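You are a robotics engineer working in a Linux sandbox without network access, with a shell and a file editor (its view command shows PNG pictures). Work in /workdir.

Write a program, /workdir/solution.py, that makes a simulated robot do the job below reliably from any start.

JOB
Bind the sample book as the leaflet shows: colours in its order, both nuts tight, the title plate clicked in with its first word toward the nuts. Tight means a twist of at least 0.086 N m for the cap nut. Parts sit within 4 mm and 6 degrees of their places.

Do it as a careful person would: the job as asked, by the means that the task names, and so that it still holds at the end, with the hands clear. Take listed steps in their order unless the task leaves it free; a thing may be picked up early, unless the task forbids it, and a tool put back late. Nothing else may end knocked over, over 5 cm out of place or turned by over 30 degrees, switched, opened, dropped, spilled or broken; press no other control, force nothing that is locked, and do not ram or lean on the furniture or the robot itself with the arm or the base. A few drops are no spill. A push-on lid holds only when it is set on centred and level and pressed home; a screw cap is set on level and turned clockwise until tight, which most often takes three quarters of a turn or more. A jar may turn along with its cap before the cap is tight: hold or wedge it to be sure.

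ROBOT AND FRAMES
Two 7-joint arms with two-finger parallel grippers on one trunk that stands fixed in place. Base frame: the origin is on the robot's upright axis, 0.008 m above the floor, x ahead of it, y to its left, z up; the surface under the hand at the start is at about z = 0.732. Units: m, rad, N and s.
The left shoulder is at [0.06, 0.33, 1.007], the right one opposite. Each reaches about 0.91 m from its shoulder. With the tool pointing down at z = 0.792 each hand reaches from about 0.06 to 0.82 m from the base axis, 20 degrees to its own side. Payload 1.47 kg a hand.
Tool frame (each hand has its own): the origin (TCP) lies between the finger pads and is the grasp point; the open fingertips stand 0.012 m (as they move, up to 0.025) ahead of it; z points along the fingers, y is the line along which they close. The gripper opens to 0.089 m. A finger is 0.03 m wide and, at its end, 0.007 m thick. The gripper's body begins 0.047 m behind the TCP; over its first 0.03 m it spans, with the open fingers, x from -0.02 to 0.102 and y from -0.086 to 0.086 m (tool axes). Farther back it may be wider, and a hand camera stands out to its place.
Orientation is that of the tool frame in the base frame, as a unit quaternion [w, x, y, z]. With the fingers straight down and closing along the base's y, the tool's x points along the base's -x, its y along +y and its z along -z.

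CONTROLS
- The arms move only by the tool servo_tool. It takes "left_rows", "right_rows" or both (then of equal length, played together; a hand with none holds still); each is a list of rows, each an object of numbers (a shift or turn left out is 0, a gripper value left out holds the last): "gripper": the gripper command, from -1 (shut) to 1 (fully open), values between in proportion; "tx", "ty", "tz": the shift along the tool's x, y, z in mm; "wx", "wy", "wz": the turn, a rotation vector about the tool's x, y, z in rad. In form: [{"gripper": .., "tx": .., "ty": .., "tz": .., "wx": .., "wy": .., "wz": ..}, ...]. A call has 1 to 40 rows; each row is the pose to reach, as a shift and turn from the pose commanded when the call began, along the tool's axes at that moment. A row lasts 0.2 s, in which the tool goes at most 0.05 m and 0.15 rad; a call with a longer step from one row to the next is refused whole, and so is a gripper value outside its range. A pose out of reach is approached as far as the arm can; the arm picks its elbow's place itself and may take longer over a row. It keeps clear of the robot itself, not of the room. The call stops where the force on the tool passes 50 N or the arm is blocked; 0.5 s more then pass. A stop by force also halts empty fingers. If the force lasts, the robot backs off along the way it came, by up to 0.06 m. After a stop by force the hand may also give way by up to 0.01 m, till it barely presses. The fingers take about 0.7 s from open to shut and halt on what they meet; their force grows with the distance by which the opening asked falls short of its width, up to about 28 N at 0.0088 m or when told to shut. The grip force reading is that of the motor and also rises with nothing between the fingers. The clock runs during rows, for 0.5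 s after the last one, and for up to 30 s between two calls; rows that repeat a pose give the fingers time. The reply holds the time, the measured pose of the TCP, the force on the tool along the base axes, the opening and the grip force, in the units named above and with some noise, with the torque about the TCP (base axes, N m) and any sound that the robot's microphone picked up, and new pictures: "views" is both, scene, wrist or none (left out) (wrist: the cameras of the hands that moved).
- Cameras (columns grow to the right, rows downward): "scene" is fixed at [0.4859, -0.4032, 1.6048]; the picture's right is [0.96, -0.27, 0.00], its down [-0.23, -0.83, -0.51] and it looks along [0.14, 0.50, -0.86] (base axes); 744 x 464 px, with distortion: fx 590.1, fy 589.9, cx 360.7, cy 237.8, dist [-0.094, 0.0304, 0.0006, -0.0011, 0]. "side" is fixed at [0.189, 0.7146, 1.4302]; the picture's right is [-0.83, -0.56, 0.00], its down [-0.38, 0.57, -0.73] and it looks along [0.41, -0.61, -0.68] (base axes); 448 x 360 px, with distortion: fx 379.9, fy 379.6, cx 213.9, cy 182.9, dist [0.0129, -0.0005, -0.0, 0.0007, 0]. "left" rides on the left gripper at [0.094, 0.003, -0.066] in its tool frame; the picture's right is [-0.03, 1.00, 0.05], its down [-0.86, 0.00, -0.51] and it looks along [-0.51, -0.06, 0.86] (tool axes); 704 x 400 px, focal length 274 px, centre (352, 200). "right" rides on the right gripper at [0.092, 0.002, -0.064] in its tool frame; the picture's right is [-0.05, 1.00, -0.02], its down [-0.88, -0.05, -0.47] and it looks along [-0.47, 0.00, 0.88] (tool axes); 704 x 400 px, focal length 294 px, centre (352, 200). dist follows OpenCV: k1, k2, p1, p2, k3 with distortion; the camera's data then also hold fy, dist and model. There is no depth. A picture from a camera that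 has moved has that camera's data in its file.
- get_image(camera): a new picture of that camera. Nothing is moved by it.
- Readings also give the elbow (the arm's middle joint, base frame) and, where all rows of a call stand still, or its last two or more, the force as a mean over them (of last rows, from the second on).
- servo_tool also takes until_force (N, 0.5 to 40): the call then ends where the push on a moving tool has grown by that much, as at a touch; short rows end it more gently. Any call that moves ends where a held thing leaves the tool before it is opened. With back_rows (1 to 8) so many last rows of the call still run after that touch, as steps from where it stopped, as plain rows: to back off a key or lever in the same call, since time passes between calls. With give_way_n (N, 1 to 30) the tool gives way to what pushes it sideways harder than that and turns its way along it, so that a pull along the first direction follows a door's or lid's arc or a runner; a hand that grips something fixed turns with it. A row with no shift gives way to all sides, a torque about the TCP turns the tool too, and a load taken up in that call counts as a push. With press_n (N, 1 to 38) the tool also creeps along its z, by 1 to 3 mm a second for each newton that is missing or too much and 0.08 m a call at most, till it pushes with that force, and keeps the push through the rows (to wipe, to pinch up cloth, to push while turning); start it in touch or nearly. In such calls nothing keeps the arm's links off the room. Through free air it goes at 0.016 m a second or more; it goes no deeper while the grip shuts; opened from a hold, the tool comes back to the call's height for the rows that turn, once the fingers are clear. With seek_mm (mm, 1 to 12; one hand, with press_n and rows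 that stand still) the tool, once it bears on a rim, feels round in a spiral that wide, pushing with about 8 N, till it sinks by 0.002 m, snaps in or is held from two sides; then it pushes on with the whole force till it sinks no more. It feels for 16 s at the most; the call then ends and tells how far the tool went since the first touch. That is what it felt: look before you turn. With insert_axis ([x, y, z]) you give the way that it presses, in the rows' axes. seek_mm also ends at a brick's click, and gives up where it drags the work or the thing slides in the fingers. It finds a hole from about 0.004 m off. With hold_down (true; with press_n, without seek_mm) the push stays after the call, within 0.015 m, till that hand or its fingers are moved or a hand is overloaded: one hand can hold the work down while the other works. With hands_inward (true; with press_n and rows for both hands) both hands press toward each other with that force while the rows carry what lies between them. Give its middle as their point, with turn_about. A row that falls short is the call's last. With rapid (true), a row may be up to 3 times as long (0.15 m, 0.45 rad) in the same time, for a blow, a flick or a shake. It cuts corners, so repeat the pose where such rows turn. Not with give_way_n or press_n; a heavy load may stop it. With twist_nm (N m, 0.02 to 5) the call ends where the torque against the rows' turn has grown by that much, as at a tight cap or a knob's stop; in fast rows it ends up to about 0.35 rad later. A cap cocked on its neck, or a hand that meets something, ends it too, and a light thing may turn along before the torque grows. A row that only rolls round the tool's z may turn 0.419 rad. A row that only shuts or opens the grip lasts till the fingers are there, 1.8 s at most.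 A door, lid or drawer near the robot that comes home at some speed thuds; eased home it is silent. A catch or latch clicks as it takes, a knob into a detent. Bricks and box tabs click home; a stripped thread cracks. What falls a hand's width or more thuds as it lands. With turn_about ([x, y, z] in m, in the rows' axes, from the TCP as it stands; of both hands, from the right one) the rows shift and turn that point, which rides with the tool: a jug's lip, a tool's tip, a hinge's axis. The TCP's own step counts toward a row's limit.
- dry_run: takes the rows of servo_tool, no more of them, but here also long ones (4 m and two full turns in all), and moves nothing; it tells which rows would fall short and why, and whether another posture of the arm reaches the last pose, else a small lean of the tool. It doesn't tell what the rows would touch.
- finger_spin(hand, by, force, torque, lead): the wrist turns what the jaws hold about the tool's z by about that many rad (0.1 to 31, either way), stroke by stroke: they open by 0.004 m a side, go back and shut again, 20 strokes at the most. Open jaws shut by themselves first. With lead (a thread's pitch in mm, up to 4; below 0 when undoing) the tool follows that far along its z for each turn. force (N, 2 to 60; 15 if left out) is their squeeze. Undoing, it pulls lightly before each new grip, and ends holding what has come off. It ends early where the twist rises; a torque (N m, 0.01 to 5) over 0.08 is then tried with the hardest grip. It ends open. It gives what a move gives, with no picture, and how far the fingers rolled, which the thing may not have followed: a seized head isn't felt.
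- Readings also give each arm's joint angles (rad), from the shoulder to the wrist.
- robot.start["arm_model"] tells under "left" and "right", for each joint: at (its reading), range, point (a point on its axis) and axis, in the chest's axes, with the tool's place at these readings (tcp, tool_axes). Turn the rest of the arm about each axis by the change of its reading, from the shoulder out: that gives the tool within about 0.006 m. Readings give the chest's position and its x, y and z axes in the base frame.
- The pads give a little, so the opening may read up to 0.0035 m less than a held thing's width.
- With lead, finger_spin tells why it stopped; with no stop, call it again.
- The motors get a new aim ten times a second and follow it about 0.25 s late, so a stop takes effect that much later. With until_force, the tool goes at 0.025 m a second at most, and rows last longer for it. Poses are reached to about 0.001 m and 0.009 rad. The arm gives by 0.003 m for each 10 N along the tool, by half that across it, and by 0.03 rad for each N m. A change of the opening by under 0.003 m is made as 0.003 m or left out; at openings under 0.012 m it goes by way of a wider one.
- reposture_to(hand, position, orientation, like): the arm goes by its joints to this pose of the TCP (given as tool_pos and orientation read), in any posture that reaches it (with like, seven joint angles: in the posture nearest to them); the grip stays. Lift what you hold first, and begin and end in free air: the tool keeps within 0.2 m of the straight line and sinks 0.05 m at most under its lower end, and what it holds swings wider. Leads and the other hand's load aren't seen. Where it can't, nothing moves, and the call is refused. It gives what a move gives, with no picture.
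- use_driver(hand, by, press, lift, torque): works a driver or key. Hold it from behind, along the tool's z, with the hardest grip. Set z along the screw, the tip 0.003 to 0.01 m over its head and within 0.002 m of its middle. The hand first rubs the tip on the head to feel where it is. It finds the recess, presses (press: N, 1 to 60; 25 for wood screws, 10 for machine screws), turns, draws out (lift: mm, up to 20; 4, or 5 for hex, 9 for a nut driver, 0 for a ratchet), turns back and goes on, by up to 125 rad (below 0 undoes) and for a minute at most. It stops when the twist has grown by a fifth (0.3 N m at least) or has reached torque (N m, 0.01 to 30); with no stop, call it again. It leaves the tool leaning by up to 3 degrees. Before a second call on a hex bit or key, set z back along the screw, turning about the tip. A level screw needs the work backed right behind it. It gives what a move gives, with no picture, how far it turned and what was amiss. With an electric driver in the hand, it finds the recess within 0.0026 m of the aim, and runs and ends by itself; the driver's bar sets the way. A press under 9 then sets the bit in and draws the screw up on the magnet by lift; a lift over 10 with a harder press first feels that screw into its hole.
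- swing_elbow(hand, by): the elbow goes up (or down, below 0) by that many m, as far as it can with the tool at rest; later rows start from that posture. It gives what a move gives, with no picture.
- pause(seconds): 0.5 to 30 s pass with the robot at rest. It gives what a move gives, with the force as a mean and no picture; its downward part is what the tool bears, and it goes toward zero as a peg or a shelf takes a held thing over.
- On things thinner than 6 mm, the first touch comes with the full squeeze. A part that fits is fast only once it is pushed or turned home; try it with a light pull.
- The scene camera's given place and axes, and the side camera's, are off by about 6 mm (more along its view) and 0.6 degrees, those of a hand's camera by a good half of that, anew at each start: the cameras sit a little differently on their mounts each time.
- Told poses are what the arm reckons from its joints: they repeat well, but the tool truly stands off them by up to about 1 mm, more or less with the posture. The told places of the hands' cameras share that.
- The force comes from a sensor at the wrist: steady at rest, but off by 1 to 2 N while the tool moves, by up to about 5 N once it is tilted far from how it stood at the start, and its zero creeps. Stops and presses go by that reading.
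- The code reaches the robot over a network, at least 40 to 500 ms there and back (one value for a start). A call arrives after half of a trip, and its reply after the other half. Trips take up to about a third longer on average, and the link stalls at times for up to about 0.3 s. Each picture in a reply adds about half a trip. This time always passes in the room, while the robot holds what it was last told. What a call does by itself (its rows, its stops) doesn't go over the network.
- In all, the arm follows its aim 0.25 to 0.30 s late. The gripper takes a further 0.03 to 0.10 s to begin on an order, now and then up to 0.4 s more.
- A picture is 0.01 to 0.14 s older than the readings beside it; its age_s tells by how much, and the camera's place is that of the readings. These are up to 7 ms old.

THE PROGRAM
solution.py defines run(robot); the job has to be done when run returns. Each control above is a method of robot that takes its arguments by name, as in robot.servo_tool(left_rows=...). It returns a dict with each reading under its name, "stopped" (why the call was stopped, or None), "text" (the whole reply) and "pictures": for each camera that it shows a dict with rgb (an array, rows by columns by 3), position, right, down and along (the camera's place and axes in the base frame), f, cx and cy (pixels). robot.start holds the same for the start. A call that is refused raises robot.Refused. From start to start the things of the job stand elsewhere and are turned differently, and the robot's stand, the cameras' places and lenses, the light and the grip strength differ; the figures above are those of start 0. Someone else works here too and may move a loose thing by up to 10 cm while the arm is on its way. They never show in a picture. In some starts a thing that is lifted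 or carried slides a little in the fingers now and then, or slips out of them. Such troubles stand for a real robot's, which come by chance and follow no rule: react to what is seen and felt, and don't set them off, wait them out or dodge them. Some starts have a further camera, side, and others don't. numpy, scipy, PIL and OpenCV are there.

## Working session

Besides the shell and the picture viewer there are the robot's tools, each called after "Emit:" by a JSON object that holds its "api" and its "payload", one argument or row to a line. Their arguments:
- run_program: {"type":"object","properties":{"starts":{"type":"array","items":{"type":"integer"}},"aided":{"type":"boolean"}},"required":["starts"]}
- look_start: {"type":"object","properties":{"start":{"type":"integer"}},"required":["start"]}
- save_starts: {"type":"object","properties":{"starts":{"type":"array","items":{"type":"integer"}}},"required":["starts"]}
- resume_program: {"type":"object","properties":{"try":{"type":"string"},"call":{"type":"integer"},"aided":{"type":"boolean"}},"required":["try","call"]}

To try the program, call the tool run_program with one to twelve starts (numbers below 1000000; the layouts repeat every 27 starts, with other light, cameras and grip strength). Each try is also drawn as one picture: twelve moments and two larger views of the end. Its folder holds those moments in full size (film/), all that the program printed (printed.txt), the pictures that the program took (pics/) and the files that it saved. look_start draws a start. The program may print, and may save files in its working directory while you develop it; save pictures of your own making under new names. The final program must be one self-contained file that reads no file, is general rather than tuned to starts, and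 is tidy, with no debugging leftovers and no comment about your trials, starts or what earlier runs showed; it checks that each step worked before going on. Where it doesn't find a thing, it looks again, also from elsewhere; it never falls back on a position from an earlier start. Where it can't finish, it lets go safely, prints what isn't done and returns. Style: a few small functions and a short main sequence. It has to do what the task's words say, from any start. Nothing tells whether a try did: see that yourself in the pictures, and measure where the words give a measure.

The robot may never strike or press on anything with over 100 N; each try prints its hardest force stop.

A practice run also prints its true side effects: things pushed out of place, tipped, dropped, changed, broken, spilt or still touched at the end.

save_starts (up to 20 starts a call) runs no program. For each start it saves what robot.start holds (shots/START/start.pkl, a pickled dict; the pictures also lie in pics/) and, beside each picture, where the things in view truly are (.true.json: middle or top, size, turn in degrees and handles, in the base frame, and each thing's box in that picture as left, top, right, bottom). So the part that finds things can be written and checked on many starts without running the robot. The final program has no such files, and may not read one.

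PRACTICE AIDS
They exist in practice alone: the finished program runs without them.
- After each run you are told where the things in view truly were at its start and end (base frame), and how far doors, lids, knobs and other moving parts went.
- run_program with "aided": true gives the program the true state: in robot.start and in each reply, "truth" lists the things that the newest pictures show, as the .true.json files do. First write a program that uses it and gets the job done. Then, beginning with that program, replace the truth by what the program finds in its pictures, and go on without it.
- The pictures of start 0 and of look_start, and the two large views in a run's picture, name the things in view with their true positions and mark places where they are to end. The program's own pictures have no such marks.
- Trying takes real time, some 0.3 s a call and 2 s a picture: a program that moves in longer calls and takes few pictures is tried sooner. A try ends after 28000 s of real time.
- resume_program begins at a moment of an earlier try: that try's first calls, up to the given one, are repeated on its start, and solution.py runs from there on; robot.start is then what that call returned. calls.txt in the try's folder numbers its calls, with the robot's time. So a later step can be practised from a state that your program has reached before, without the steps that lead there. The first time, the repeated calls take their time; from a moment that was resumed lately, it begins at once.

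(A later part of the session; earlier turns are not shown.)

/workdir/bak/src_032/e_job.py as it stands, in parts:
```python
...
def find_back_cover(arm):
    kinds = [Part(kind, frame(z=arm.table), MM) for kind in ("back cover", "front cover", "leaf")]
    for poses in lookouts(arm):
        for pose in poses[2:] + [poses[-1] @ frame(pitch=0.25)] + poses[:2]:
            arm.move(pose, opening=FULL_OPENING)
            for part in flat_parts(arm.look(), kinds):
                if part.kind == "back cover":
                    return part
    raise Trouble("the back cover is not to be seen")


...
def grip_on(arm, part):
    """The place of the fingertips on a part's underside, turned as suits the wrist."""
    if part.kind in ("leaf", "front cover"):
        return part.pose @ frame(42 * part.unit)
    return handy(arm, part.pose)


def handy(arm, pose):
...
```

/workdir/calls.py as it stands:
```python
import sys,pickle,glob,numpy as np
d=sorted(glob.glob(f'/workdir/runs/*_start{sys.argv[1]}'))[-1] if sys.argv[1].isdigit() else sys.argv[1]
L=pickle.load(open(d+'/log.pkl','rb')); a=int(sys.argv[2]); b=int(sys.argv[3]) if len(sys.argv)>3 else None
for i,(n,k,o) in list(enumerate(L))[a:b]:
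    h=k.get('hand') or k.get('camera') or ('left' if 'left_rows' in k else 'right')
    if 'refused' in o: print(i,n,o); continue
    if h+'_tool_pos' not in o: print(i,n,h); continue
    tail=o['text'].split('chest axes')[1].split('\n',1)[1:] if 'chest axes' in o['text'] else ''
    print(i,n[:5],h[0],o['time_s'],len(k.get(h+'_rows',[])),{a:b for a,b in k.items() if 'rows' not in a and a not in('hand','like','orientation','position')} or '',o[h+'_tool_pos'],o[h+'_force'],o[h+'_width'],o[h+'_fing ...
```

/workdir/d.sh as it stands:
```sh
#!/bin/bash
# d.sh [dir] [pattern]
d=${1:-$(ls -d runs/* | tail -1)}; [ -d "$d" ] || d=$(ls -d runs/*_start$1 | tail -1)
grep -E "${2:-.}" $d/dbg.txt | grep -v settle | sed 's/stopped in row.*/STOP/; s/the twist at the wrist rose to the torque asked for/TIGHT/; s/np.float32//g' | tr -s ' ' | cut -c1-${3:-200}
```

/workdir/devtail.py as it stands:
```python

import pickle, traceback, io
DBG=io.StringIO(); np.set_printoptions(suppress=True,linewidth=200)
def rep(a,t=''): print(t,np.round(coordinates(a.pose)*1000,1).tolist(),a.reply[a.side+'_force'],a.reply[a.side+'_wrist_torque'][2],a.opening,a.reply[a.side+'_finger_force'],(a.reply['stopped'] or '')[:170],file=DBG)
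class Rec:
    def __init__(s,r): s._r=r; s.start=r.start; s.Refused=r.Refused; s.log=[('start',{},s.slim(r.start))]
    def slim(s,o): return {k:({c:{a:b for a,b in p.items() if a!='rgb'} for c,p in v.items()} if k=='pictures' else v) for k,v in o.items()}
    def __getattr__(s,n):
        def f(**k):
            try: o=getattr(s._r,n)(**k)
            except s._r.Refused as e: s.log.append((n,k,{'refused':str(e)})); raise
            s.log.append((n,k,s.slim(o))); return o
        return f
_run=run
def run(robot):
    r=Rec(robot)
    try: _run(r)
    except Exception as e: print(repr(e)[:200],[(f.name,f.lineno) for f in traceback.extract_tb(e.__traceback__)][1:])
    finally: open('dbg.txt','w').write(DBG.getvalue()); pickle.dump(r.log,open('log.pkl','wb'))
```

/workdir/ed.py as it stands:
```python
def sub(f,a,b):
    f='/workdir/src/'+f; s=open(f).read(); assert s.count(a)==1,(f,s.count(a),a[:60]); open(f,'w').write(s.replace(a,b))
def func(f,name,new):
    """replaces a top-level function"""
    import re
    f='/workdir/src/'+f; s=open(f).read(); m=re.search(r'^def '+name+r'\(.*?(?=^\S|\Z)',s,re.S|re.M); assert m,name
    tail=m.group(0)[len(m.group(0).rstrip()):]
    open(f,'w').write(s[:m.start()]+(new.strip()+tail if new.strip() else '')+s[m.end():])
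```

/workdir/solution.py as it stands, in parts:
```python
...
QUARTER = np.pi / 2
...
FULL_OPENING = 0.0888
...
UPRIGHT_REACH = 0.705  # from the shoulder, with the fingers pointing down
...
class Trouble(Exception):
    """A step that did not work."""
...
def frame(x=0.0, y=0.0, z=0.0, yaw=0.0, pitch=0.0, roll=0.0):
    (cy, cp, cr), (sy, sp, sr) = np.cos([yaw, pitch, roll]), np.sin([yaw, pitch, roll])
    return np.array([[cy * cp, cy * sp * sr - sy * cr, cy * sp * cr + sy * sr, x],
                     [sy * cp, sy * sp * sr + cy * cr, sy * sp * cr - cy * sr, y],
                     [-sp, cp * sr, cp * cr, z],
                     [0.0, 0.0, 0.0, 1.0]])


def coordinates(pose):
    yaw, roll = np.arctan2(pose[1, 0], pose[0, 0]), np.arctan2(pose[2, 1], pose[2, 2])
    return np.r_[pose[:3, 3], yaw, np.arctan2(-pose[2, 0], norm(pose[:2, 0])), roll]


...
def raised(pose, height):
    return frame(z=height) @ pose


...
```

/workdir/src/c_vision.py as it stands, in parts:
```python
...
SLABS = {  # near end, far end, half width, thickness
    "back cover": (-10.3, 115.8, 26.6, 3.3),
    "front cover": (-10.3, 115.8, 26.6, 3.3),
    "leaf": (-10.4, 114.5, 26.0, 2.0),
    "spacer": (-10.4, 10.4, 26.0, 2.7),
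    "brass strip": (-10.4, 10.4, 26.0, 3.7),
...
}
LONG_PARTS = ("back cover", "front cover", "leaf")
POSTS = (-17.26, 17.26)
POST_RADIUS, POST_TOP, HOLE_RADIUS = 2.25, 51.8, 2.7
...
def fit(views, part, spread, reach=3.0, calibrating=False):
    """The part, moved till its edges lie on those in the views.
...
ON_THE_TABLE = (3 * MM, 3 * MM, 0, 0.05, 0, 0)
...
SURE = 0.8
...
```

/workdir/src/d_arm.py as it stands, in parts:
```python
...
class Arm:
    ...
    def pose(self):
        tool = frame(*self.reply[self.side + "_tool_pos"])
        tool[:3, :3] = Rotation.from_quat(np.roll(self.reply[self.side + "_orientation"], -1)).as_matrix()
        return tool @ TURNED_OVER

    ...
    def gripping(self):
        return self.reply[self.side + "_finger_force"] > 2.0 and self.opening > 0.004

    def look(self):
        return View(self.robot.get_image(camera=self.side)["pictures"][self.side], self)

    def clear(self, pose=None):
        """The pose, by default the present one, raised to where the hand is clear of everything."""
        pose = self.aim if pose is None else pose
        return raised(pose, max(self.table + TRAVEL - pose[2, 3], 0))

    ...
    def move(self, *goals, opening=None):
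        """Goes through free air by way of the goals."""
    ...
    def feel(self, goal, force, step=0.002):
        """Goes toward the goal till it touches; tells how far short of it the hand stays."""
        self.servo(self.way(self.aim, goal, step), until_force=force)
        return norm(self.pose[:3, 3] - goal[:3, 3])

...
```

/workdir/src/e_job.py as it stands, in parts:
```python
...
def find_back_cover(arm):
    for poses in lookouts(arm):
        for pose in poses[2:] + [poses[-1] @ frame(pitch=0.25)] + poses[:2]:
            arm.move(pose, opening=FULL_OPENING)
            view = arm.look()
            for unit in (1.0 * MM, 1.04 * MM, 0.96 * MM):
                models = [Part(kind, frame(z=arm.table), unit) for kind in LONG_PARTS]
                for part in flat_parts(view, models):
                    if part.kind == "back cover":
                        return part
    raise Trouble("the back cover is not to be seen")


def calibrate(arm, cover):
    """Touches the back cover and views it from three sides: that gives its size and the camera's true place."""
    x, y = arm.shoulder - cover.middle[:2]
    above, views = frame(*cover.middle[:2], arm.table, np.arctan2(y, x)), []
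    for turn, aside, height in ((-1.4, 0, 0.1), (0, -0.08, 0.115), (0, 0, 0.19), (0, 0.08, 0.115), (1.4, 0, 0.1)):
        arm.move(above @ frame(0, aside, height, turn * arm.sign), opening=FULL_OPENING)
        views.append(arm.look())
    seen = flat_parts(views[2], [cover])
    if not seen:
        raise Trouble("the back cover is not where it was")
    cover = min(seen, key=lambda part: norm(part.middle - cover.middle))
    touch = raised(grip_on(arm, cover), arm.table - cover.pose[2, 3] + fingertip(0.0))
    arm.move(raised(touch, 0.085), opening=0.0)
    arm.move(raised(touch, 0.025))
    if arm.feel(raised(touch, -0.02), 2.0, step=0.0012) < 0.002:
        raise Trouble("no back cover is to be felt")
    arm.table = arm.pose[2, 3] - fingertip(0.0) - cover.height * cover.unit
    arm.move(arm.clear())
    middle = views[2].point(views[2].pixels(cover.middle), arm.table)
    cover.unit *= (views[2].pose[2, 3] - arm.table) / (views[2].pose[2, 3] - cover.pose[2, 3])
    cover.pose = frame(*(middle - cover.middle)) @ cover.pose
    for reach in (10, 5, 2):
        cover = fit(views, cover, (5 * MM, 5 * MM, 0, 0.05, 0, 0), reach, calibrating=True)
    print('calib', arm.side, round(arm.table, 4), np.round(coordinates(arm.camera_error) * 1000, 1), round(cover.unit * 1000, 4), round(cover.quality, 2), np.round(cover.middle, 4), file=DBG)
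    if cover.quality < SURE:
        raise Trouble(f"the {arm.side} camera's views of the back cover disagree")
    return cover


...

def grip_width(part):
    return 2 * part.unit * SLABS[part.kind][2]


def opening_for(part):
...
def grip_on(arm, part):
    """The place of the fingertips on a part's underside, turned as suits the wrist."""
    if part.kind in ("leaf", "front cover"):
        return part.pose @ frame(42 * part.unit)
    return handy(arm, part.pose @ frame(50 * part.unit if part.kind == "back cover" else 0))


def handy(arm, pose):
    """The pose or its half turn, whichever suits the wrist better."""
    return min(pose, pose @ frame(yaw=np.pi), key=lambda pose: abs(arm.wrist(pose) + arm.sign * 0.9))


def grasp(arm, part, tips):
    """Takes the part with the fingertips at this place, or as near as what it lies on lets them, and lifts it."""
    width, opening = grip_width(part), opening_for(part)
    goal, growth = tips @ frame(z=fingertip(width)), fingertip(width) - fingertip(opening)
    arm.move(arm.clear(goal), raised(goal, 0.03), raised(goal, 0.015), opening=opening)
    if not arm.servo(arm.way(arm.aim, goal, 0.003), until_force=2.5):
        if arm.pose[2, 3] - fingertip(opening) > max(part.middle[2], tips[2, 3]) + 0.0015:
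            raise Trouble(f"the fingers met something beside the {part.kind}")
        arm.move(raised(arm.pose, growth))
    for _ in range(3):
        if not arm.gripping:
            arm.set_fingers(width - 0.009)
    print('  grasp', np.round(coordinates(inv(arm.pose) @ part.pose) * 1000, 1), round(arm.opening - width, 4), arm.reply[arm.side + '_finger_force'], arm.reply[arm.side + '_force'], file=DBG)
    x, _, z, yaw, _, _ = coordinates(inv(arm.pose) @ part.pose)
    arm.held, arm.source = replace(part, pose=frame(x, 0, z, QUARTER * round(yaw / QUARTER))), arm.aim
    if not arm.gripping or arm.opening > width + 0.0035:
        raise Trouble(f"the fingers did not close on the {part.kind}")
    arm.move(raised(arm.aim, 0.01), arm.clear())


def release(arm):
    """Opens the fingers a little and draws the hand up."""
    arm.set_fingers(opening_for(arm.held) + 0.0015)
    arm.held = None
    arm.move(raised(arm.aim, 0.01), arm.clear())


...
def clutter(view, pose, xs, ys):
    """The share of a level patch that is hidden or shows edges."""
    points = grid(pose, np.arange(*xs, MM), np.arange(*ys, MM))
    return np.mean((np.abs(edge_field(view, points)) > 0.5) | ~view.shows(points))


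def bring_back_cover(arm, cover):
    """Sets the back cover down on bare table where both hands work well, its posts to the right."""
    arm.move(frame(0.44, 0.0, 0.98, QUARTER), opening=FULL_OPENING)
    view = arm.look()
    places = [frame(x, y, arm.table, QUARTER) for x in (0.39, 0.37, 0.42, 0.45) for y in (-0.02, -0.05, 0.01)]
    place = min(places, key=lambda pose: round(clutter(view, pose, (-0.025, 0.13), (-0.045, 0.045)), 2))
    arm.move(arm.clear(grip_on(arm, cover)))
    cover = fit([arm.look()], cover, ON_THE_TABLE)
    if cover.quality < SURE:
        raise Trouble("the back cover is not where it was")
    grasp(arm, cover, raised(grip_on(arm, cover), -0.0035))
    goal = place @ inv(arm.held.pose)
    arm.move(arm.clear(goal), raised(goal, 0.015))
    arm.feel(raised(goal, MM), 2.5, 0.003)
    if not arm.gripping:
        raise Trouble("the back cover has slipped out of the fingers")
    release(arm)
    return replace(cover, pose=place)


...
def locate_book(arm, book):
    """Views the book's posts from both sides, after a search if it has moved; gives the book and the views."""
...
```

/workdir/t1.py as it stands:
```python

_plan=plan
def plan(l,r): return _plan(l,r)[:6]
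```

```bash
cd /workdir && for d in runs/032_start0 runs/032_start24 runs/029_start12 runs/029_start13 runs/029_start1; do ./d.sh $d 'grasp' | head -2; done; ./d.sh runs/032_start24 'grasp|== leaf 7' | grep -A2 'leaf 7'; python calls.py 25 28 37 | cut -c1-150; python calls.py 25 60 69 | cut -c1-150;  python calls.py runs/032_start24 30 37 | cut -c1-150; python calls.py runs/032_start24 58 66 | cut -c1-150
```

```text
 grasp [ -0.2 0.3 -37.1 7.6 0.2 4. ] -0.007 4.5 [-0.5, 0.2, 2.1]
 grasp [-41.7 1.4 -19. 5.7 -2.9 2.7] -0.0002 24.7 [0.3, -0.2, -0.1]
 grasp [ -0.4 -0.1 -36.3 6.2 4.3 1.1] -0.0077 5.5 [-0.7, 0.3, 2.6]
 grasp [ 0.1 -0. -37. 0.5 -2. 0.4] -0.0081 3.2 [0.1, 0.7, 2.9]
 grasp [ 0.5 -0.3 -18.3 -6.8 2. -0.3] -0.0006 27.5 [-0.1, 0.2, -0.1]
 grasp [ 0.1 -0.7 -22.7 -0.4 2.3 1.7] -0.0085 0.1 [0.1, 0.2, 0.3]
 grasp [ 1.1 -0.4 -18.4 3137.7 -3.9 0.7] -0.0005 27.2 [0.3, 0.2, 0.2]
 grasp [ 0.4 0. -23.1 3138.8 2.3 1.6] -0.0005 27.5 [0.1, 0.1, 0.1]
 grasp [ -0.3 -0.5 -17.5 -3.5 0. 2. ] -0.0005 21.5 [-0.1, -0.1, 0.3]
 grasp [ -0.2 -0.3 -22.4 0.4 -4. 4. ] -0.0005 22.2 [-0.1, -0.2, 0.0]
== leaf 7 559.6 368
 grasp [-43.7 -1.8 -19.4 4.3 4.1 -4.4] -0.0003 22.6 [1.1, 0.2, 1.0]
== leaf 7 614.4 376
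 grasp [-42.5 0.4 -25.2 0.9 0.4 -2.8] -0.0023 26.7 [0.6, 0.6, 2.5]
 grasp [ -0.7 0.3 -18.3 -3138.4 1.2 -1.6] -0.0003 23.0 [0.3, 0.9, 0.0]
28 servo l 57.0 12  [0.6744, 0.0379, 0.8584] [-0.3, 0.0, -0.3] 0.0888 0.0  
29 get_image left
30 servo l 59.6 6  [0.6759, 0.0373, 0.7772] [-0.1, -0.1, 0.2] 0.0609 0.0  
31 servo l 61.8 6 {'until_force': 2.5} [0.6754, 0.0375, 0.7639] [0.3, -0.4, 0.5] 0.0609 0.1 stopped in row 6 (left hand): the force on the tool change
32 servo l 63.1 3  [0.6753, 0.0375, 0.7651] [-0.1, -0.1, -0.1] 0.0609 0.1  
33 servo l 64.4 2  [0.676, 0.0375, 0.7665] [0.4, 0.6, 2.5] 0.0453 2.9  
34 servo l 66.4 6  [0.6748, 0.0378, 0.8581] [0.0, -0.2, -0.5] 0.0447 2.1  
35 servo l 69.4 14  [0.3894, 0.0288, 0.7932] [0.1, -0.3, 0.4] 0.0441 0.1 stopped in row 12 (left hand): the held thing left the tool; 
36 servo l 72.7 13  [0.5495, 0.3004, 0.9193] [0.1, -0.2, 0.0] 0.0441 0.1  
60 get_image left
61 servo l 125.3 6  [0.4058, 0.0311, 0.7768] [-0.2, -0.1, 0.0] 0.0609 0.0  
62 servo l 127.5 6 {'until_force': 2.5} [0.4055, 0.031, 0.7643] [-0.3, -0.4, 0.6] 0.0609 0.1 stopped in row 6 (left hand): the force on the tool chang
63 servo l 128.8 3  [0.4056, 0.0312, 0.7653] [-0.2, -0.3, -0.1] 0.0609 0.1  
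64 servo l 130.4 2  [0.4062, 0.0309, 0.7667] [0.7, 0.1, 3.3] 0.0453 3.4  
65 servo l 132.3 6  [0.405, 0.0309, 0.8582] [-0.1, -0.2, -0.3] 0.0447 2.8  
66 servo l 134.2 6  [0.3694, -0.0001, 0.7813] [-0.2, -0.2, -0.5] 0.0447 2.6  
67 servo l 136.4 5 {'until_force': 2.5} [0.3697, -0.0007, 0.7668] [-0.2, -0.2, -0.5] 0.0447 1.8 stopped in row 5 (left hand): the force on the tool ch
68 servo l 139.9 14  [0.551, 0.3009, 0.9198] [-0.3, -0.1, 0.1] 0.0441 0.0  
30 servo l 48.4 2  [0.6253, 0.1141, 0.7862] [-0.7, 0.3, 2.6] 0.0324 5.5  
31 servo l 49.6 5  [0.6253, 0.1134, 0.8399] [0.2, 0.0, -0.3] 0.0324 4.3 stopped in row 3 (left hand): the held thing left the tool;  
32 servo l 51.4 6  [0.6264, 0.1148, 0.8137] [-0.9, 0.7, 5.9] 0.032 3.4  
33 servo l 52.4 8 {'until_force': 2.5} [0.6257, 0.1148, 0.8119] [0.5, -0.2, -0.3] 0.032 2.6 stopped in row 2 (left hand): the force on the tool change
34 servo l 53.6 2  [0.6257, 0.1148, 0.812] [0.2, 0.1, 0.0] 0.0488 0.1  
35 servo l 55.1 5  [0.6252, 0.1146, 0.8659] [0.1, 0.1, 0.1] 0.0488 0.0  
36 servo l 57.9 11  [0.5497, 0.2998, 0.9202] [0.2, -0.3, 0.1] 0.0488 0.1  
58 servo l 93.7 6 {'until_force': 2.5} [0.6258, 0.1154, 0.7857] [0.0, 0.1, 0.2] 0.0484 0.0  
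59 servo l 95.3 2  [0.6256, 0.1148, 0.7868] [0.1, 0.7, 2.9] 0.032 3.2  
60 servo l 96.9 5  [0.625, 0.1156, 0.8651] [0.4, 0.2, -0.5] 0.0316 2.1  
61 servo l 99.8 12  [0.3892, -0.0191, 0.8119] [0.4, 0.2, -0.3] 0.0316 2.8  
62 servo l 102.2 7 {'until_force': 2.5} [0.3896, -0.0195, 0.7876] [0.4, -0.3, 0.4] 0.0316 3.1 stopped in row 7 (left hand): the force on the tool chan
63 servo l 103.3 2  [0.3896, -0.0195, 0.7876] [0.3, 0.2, 0.3] 0.0491 0.0  
64 servo l 104.8 5  [0.3894, -0.0191, 0.8652] [0.2, 0.1, -0.2] 0.0491 0.1  
65 servo l 108.0 13  [0.5497, 0.3006, 0.9206] [0.2, 0.1, 0.2] 0.0491 0.1  
```

```bash
cd /workdir && python - <<'E'
from ed import *
func('e_job.py','grip_width','''
def grip_width(part):
    return 2 * part.unit * (POSTS[1] + POST_RADIUS if part.kind == "back cover" else SLABS[part.kind][2])
''')
sub('e_job.py','''    return handy(arm, part.pose @ frame(50 * part.unit if part.kind == "back cover" else 0))

''','''    return handy(arm, part.pose)

''')
sub('e_job.py','touch = raised(grip_on(arm, cover),','touch = raised(handy(arm, cover.pose @ frame(0.055)),')
func('e_job.py','bring_back_cover','''
def bring_back_cover(arm, cover):
    """Carries the back cover, low and by its posts, to bare table where both hands work well."""
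    arm.move(frame(0.44, 0.0, 0.98, QUARTER), opening=FULL_OPENING)
    view = arm.look()
    places = [frame(x, y, arm.table, QUARTER) for x in (0.39, 0.37, 0.42, 0.45) for y in (-0.02, -0.05, 0.01)]
    place = min(places, key=lambda pose: round(clutter(view, pose, (-0.025, 0.13), (-0.045, 0.045)), 2))
    arm.move(arm.clear(handy(arm, cover.pose @ frame(0.05))))
    cover = fit([arm.look()], cover, ON_THE_TABLE)
    if cover.quality < SURE:
        raise Trouble("the back cover is not where it was")
    far = norm(cover.pose[:2, 3] - arm.shoulder) > UPRIGHT_REACH - 0.01
    grasp(arm, cover, handy(arm, cover.pose @ frame(z=0.012, pitch=0.2 * far)), lift=0.03)
    goal = place @ inv(arm.held.pose)
    arm.move(raised(goal, 0.03), raised(goal, 0.015))
    arm.feel(goal, 2.5, 0.004)
    release(arm)
    return locate_book(arm, replace(cover, pose=place))[0]
''')
sub('e_job.py','def grasp(arm, part, tips):','def grasp(arm, part, tips, lift=0.06):')
sub('e_job.py','''    x, _, z, yaw, _, _ = coordinates(inv(arm.pose) @ part.pose)
    arm.held, arm.source = replace(part, pose=frame(x, 0, z, QUARTER * round(yaw / QUARTER))), arm.aim''','''    x, _, z, yaw, pitch, _ = coordinates(inv(arm.pose) @ part.pose)
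    arm.held, arm.source = replace(part, pose=frame(x, 0, z, QUARTER * round(yaw / QUARTER), pitch)), arm.aim''')
sub('e_job.py','''        raise Trouble(f"the fingers did not close on the {part.kind}")
    arm.move(raised(arm.aim, 0.01), arm.clear())''','''        raise Trouble(f"the fingers did not close on the {part.kind}")
    arm.move(raised(arm.aim, 0.01), raised(arm.aim, lift))''')
sub('d_arm.py','"_finger_force"] > 2.0','"_finger_force"] > 1.0')
sub('c_vision.py','LONG_PARTS = ("back cover", "front cover", "leaf")\n','')
sub('e_job.py','for kind in LONG_PARTS]','for kind in ("back cover", "front cover", "leaf")]')
E
sed -i 's/\[:6\]/[:3]/' t1.py; cat src/*.py t1.py devtail.py > solution.py; python calls.py 10 119 129 | cut -c1-150
```

```text
119 get_image right
120 servo r 243.6 6  [0.3445, -0.0608, 0.8631] [0.2, 0.2, -0.1] 0.0536 22.2  
121 get_image right
122 servo r 246.0 6  [0.3891, -0.021, 0.8231] [0.2, 0.7, -0.2] 0.0536 22.1  
123 servo r 247.8 5  [0.3906, -0.0203, 0.8234] [0.0, 0.3, -0.5] 0.0536 22.8  
124 get_image right
125 servo r 250.1 8 {'until_force': 1.5} [0.391, -0.0207, 0.8186] [0.2, 0.2, -0.5] 0.0536 22.2 stopped in row 6 (right hand): the force on the tool ch
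126 servo r 256.4 28 {'until_force': 7.0} [0.3908, -0.0201, 0.8133] [0.2, 0.5, -0.6] 0.0536 22.8  
127 get_image right
128 servo r 259.8 10 {'until_force': 4.0} [0.391, -0.0196, 0.7758] [0.3, 0.4, -0.1] 0.0536 22.0  
```

Emit:
{"api": "run_program", "payload": {
  "starts": [25]
}}

```text
start 25: the program ran to its end; ended at 122 s after 59 calls; force stops 0; side effects: book leaf board was pushed out of place; picture: runs/036_start25/film.png
truly, at the start (base frame, m): back cover middle [0.672, 0.038, 0.769], turned 166.0 degrees; green sample leaf middle [0.723, 0.264, 0.764], turned 68.0 degrees; spacer middle [0.675, -0.072, 0.761], turned -76.0 degrees; red sample leaf middle [0.852, 0.385, 0.764], turned -94.0 degrees; spacer middle [0.666, -0.127, 0.761], turned 86.0 degrees; blue sample leaf middle [0.689, 0.429, 0.764], turned -89.0 degrees; spacer middle [0.73, -0.247, 0.761], turned -108.0 degrees; yellow sample leaf middle [0.572, 0.309, 0.764], turned 68.0 degrees; spacer middle [0.751, -0.082, 0.761], turned -91.0 degrees; purple sample leaf middle [0.776, 0.406, 0.764], turned 84.0 degrees; spacer middle [0.744, -0.19, 0.761], turned 104.0 degrees; orange sample leaf middle [0.649, 0.284, 0.764], turned 71.0 degrees; spacer middle [0.743, -0.141, 0.761], turned 83.0 degrees; black sample leaf middle [0.798, 0.235, 0.764], turned 81.0 degrees; spacer middle [0.662, -0.176, 0.761], turned -131.0 degrees; front cover middle [0.62, 0.454, 0.764], turned 89.0 degrees
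truly, at the end (base frame, m): back cover middle [0.391, 0.032, 0.769], turned 89.0 degrees; green sample leaf middle [0.629, 0.264, 0.764], turned 69.0 degrees; spacer middle [0.675, -0.072, 0.761], turned -76.0 degrees; red sample leaf middle [0.755, 0.388, 0.764], turned -92.0 degrees; spacer middle [0.666, -0.127, 0.761], turned 86.0 degrees; blue sample leaf middle [0.591, 0.429, 0.764], turned -88.0 degrees; spacer middle [0.73, -0.247, 0.761], turned -108.0 degrees; yellow sample leaf middle [0.477, 0.306, 0.764], turned 69.0 degrees; spacer middle [0.751, -0.082, 0.761], turned -91.0 degrees; purple sample leaf middle [0.679, 0.408, 0.764], turned 85.0 degrees; spacer middle [0.744, -0.19, 0.761], turned 104.0 degrees; orange sample leaf middle [0.554, 0.282, 0.764], turned 72.0 degrees; spacer middle [0.743, -0.141, 0.761], turned 83.0 degrees; black sample leaf middle [0.704, 0.237, 0.764], turned 83.0 degrees; spacer middle [0.662, -0.176, 0.761], turned -131.0 degrees; front cover middle [0.521, 0.452, 0.764], turned 90.0 degrees
The book is bound.
```

```bash
cd /workdir; ./d.sh 25 '==|!!|grasp|held|book|caught|calib|drag' 120; python calls.py 25 30 38 | cut -c1-150
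```

```text
== reading the leaflet 0.0 1
== back cover 16.0 8
calib left 0.7435 [ 0.4 0.8 3.1 -0.9 -1.2 -6.7] 0.9945 0.91 [0.6724 0.038 0.7435]
 grasp [ 2.8 -2.2 -36.2 7.1 -198.2 -5.1] -0.0073 3.3 [-0.2, 0.3, 1.7]
 book 2 [ 390.6 -20.9 743.5 1559.7] 0.9
== finding the leaves 82.5 43
drag -0.10073917486703975 [ 0.4 96.2 0.5 1.4 0. -14.1] [0.8, -0.6, 13.1] None
drag [-0.7 4.5 -9.7 -1.4 0. 14.1] [-0.2, 0.0, 0.1] None
30 servo l 61.9 7  [0.7189, 0.0248, 0.7937] [0.1, 0.2, 0.4] 0.0459 0.0  
31 servo l 63.9 6 {'until_force': 2.5} [0.7187, 0.0244, 0.7791] [-0.4, 0.1, 0.4] 0.0459 0.1  
32 servo l 65.2 2  [0.7187, 0.0244, 0.7796] [-0.2, 0.3, 1.7] 0.0315 3.3  
33 servo l 66.7 4  [0.7184, 0.0245, 0.8089] [-0.2, 0.2, -0.2] 0.0312 3.4  
34 servo l 70.0 13  [0.3902, -0.016, 0.7932] [-0.2, -0.4, -0.3] 0.0312 3.4  
35 servo l 71.9 4 {'until_force': 2.5} [0.3905, -0.0164, 0.7793] [-0.4, -0.4, 0.5] 0.0315 3.1 stopped in row 4 (left hand): the force on the tool chan
36 servo l 73.2 2  [0.3905, -0.0164, 0.7793] [-0.3, -0.3, 0.5] 0.048 0.0  
37 servo l 75.0 5  [0.3895, -0.0159, 0.8584] [0.0, -0.1, 0.1] 0.048 0.1  
```

```bash
cd /workdir && python - <<'E'
from ed import *
sub('e_job.py','''    far = norm(cover.pose[:2, 3] - arm.shoulder) > UPRIGHT_REACH - 0.01
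    grasp(arm, cover, handy(arm, cover.pose @ frame(z=0.012, pitch=0.2 * far)), lift=0.03)''','''    inward = arm.shoulder - cover.pose[:2, 3]
    lean = 0.3 * inward @ cover.pose[:2, 0] if norm(inward) > UPRIGHT_REACH - 0.01 else 0.0
    grasp(arm, cover, handy(arm, cover.pose @ frame(z=0.012, pitch=lean)), lift=0.03)''')
E
cat src/*.py devtail.py > solution.py
```

```text
(no output)
```

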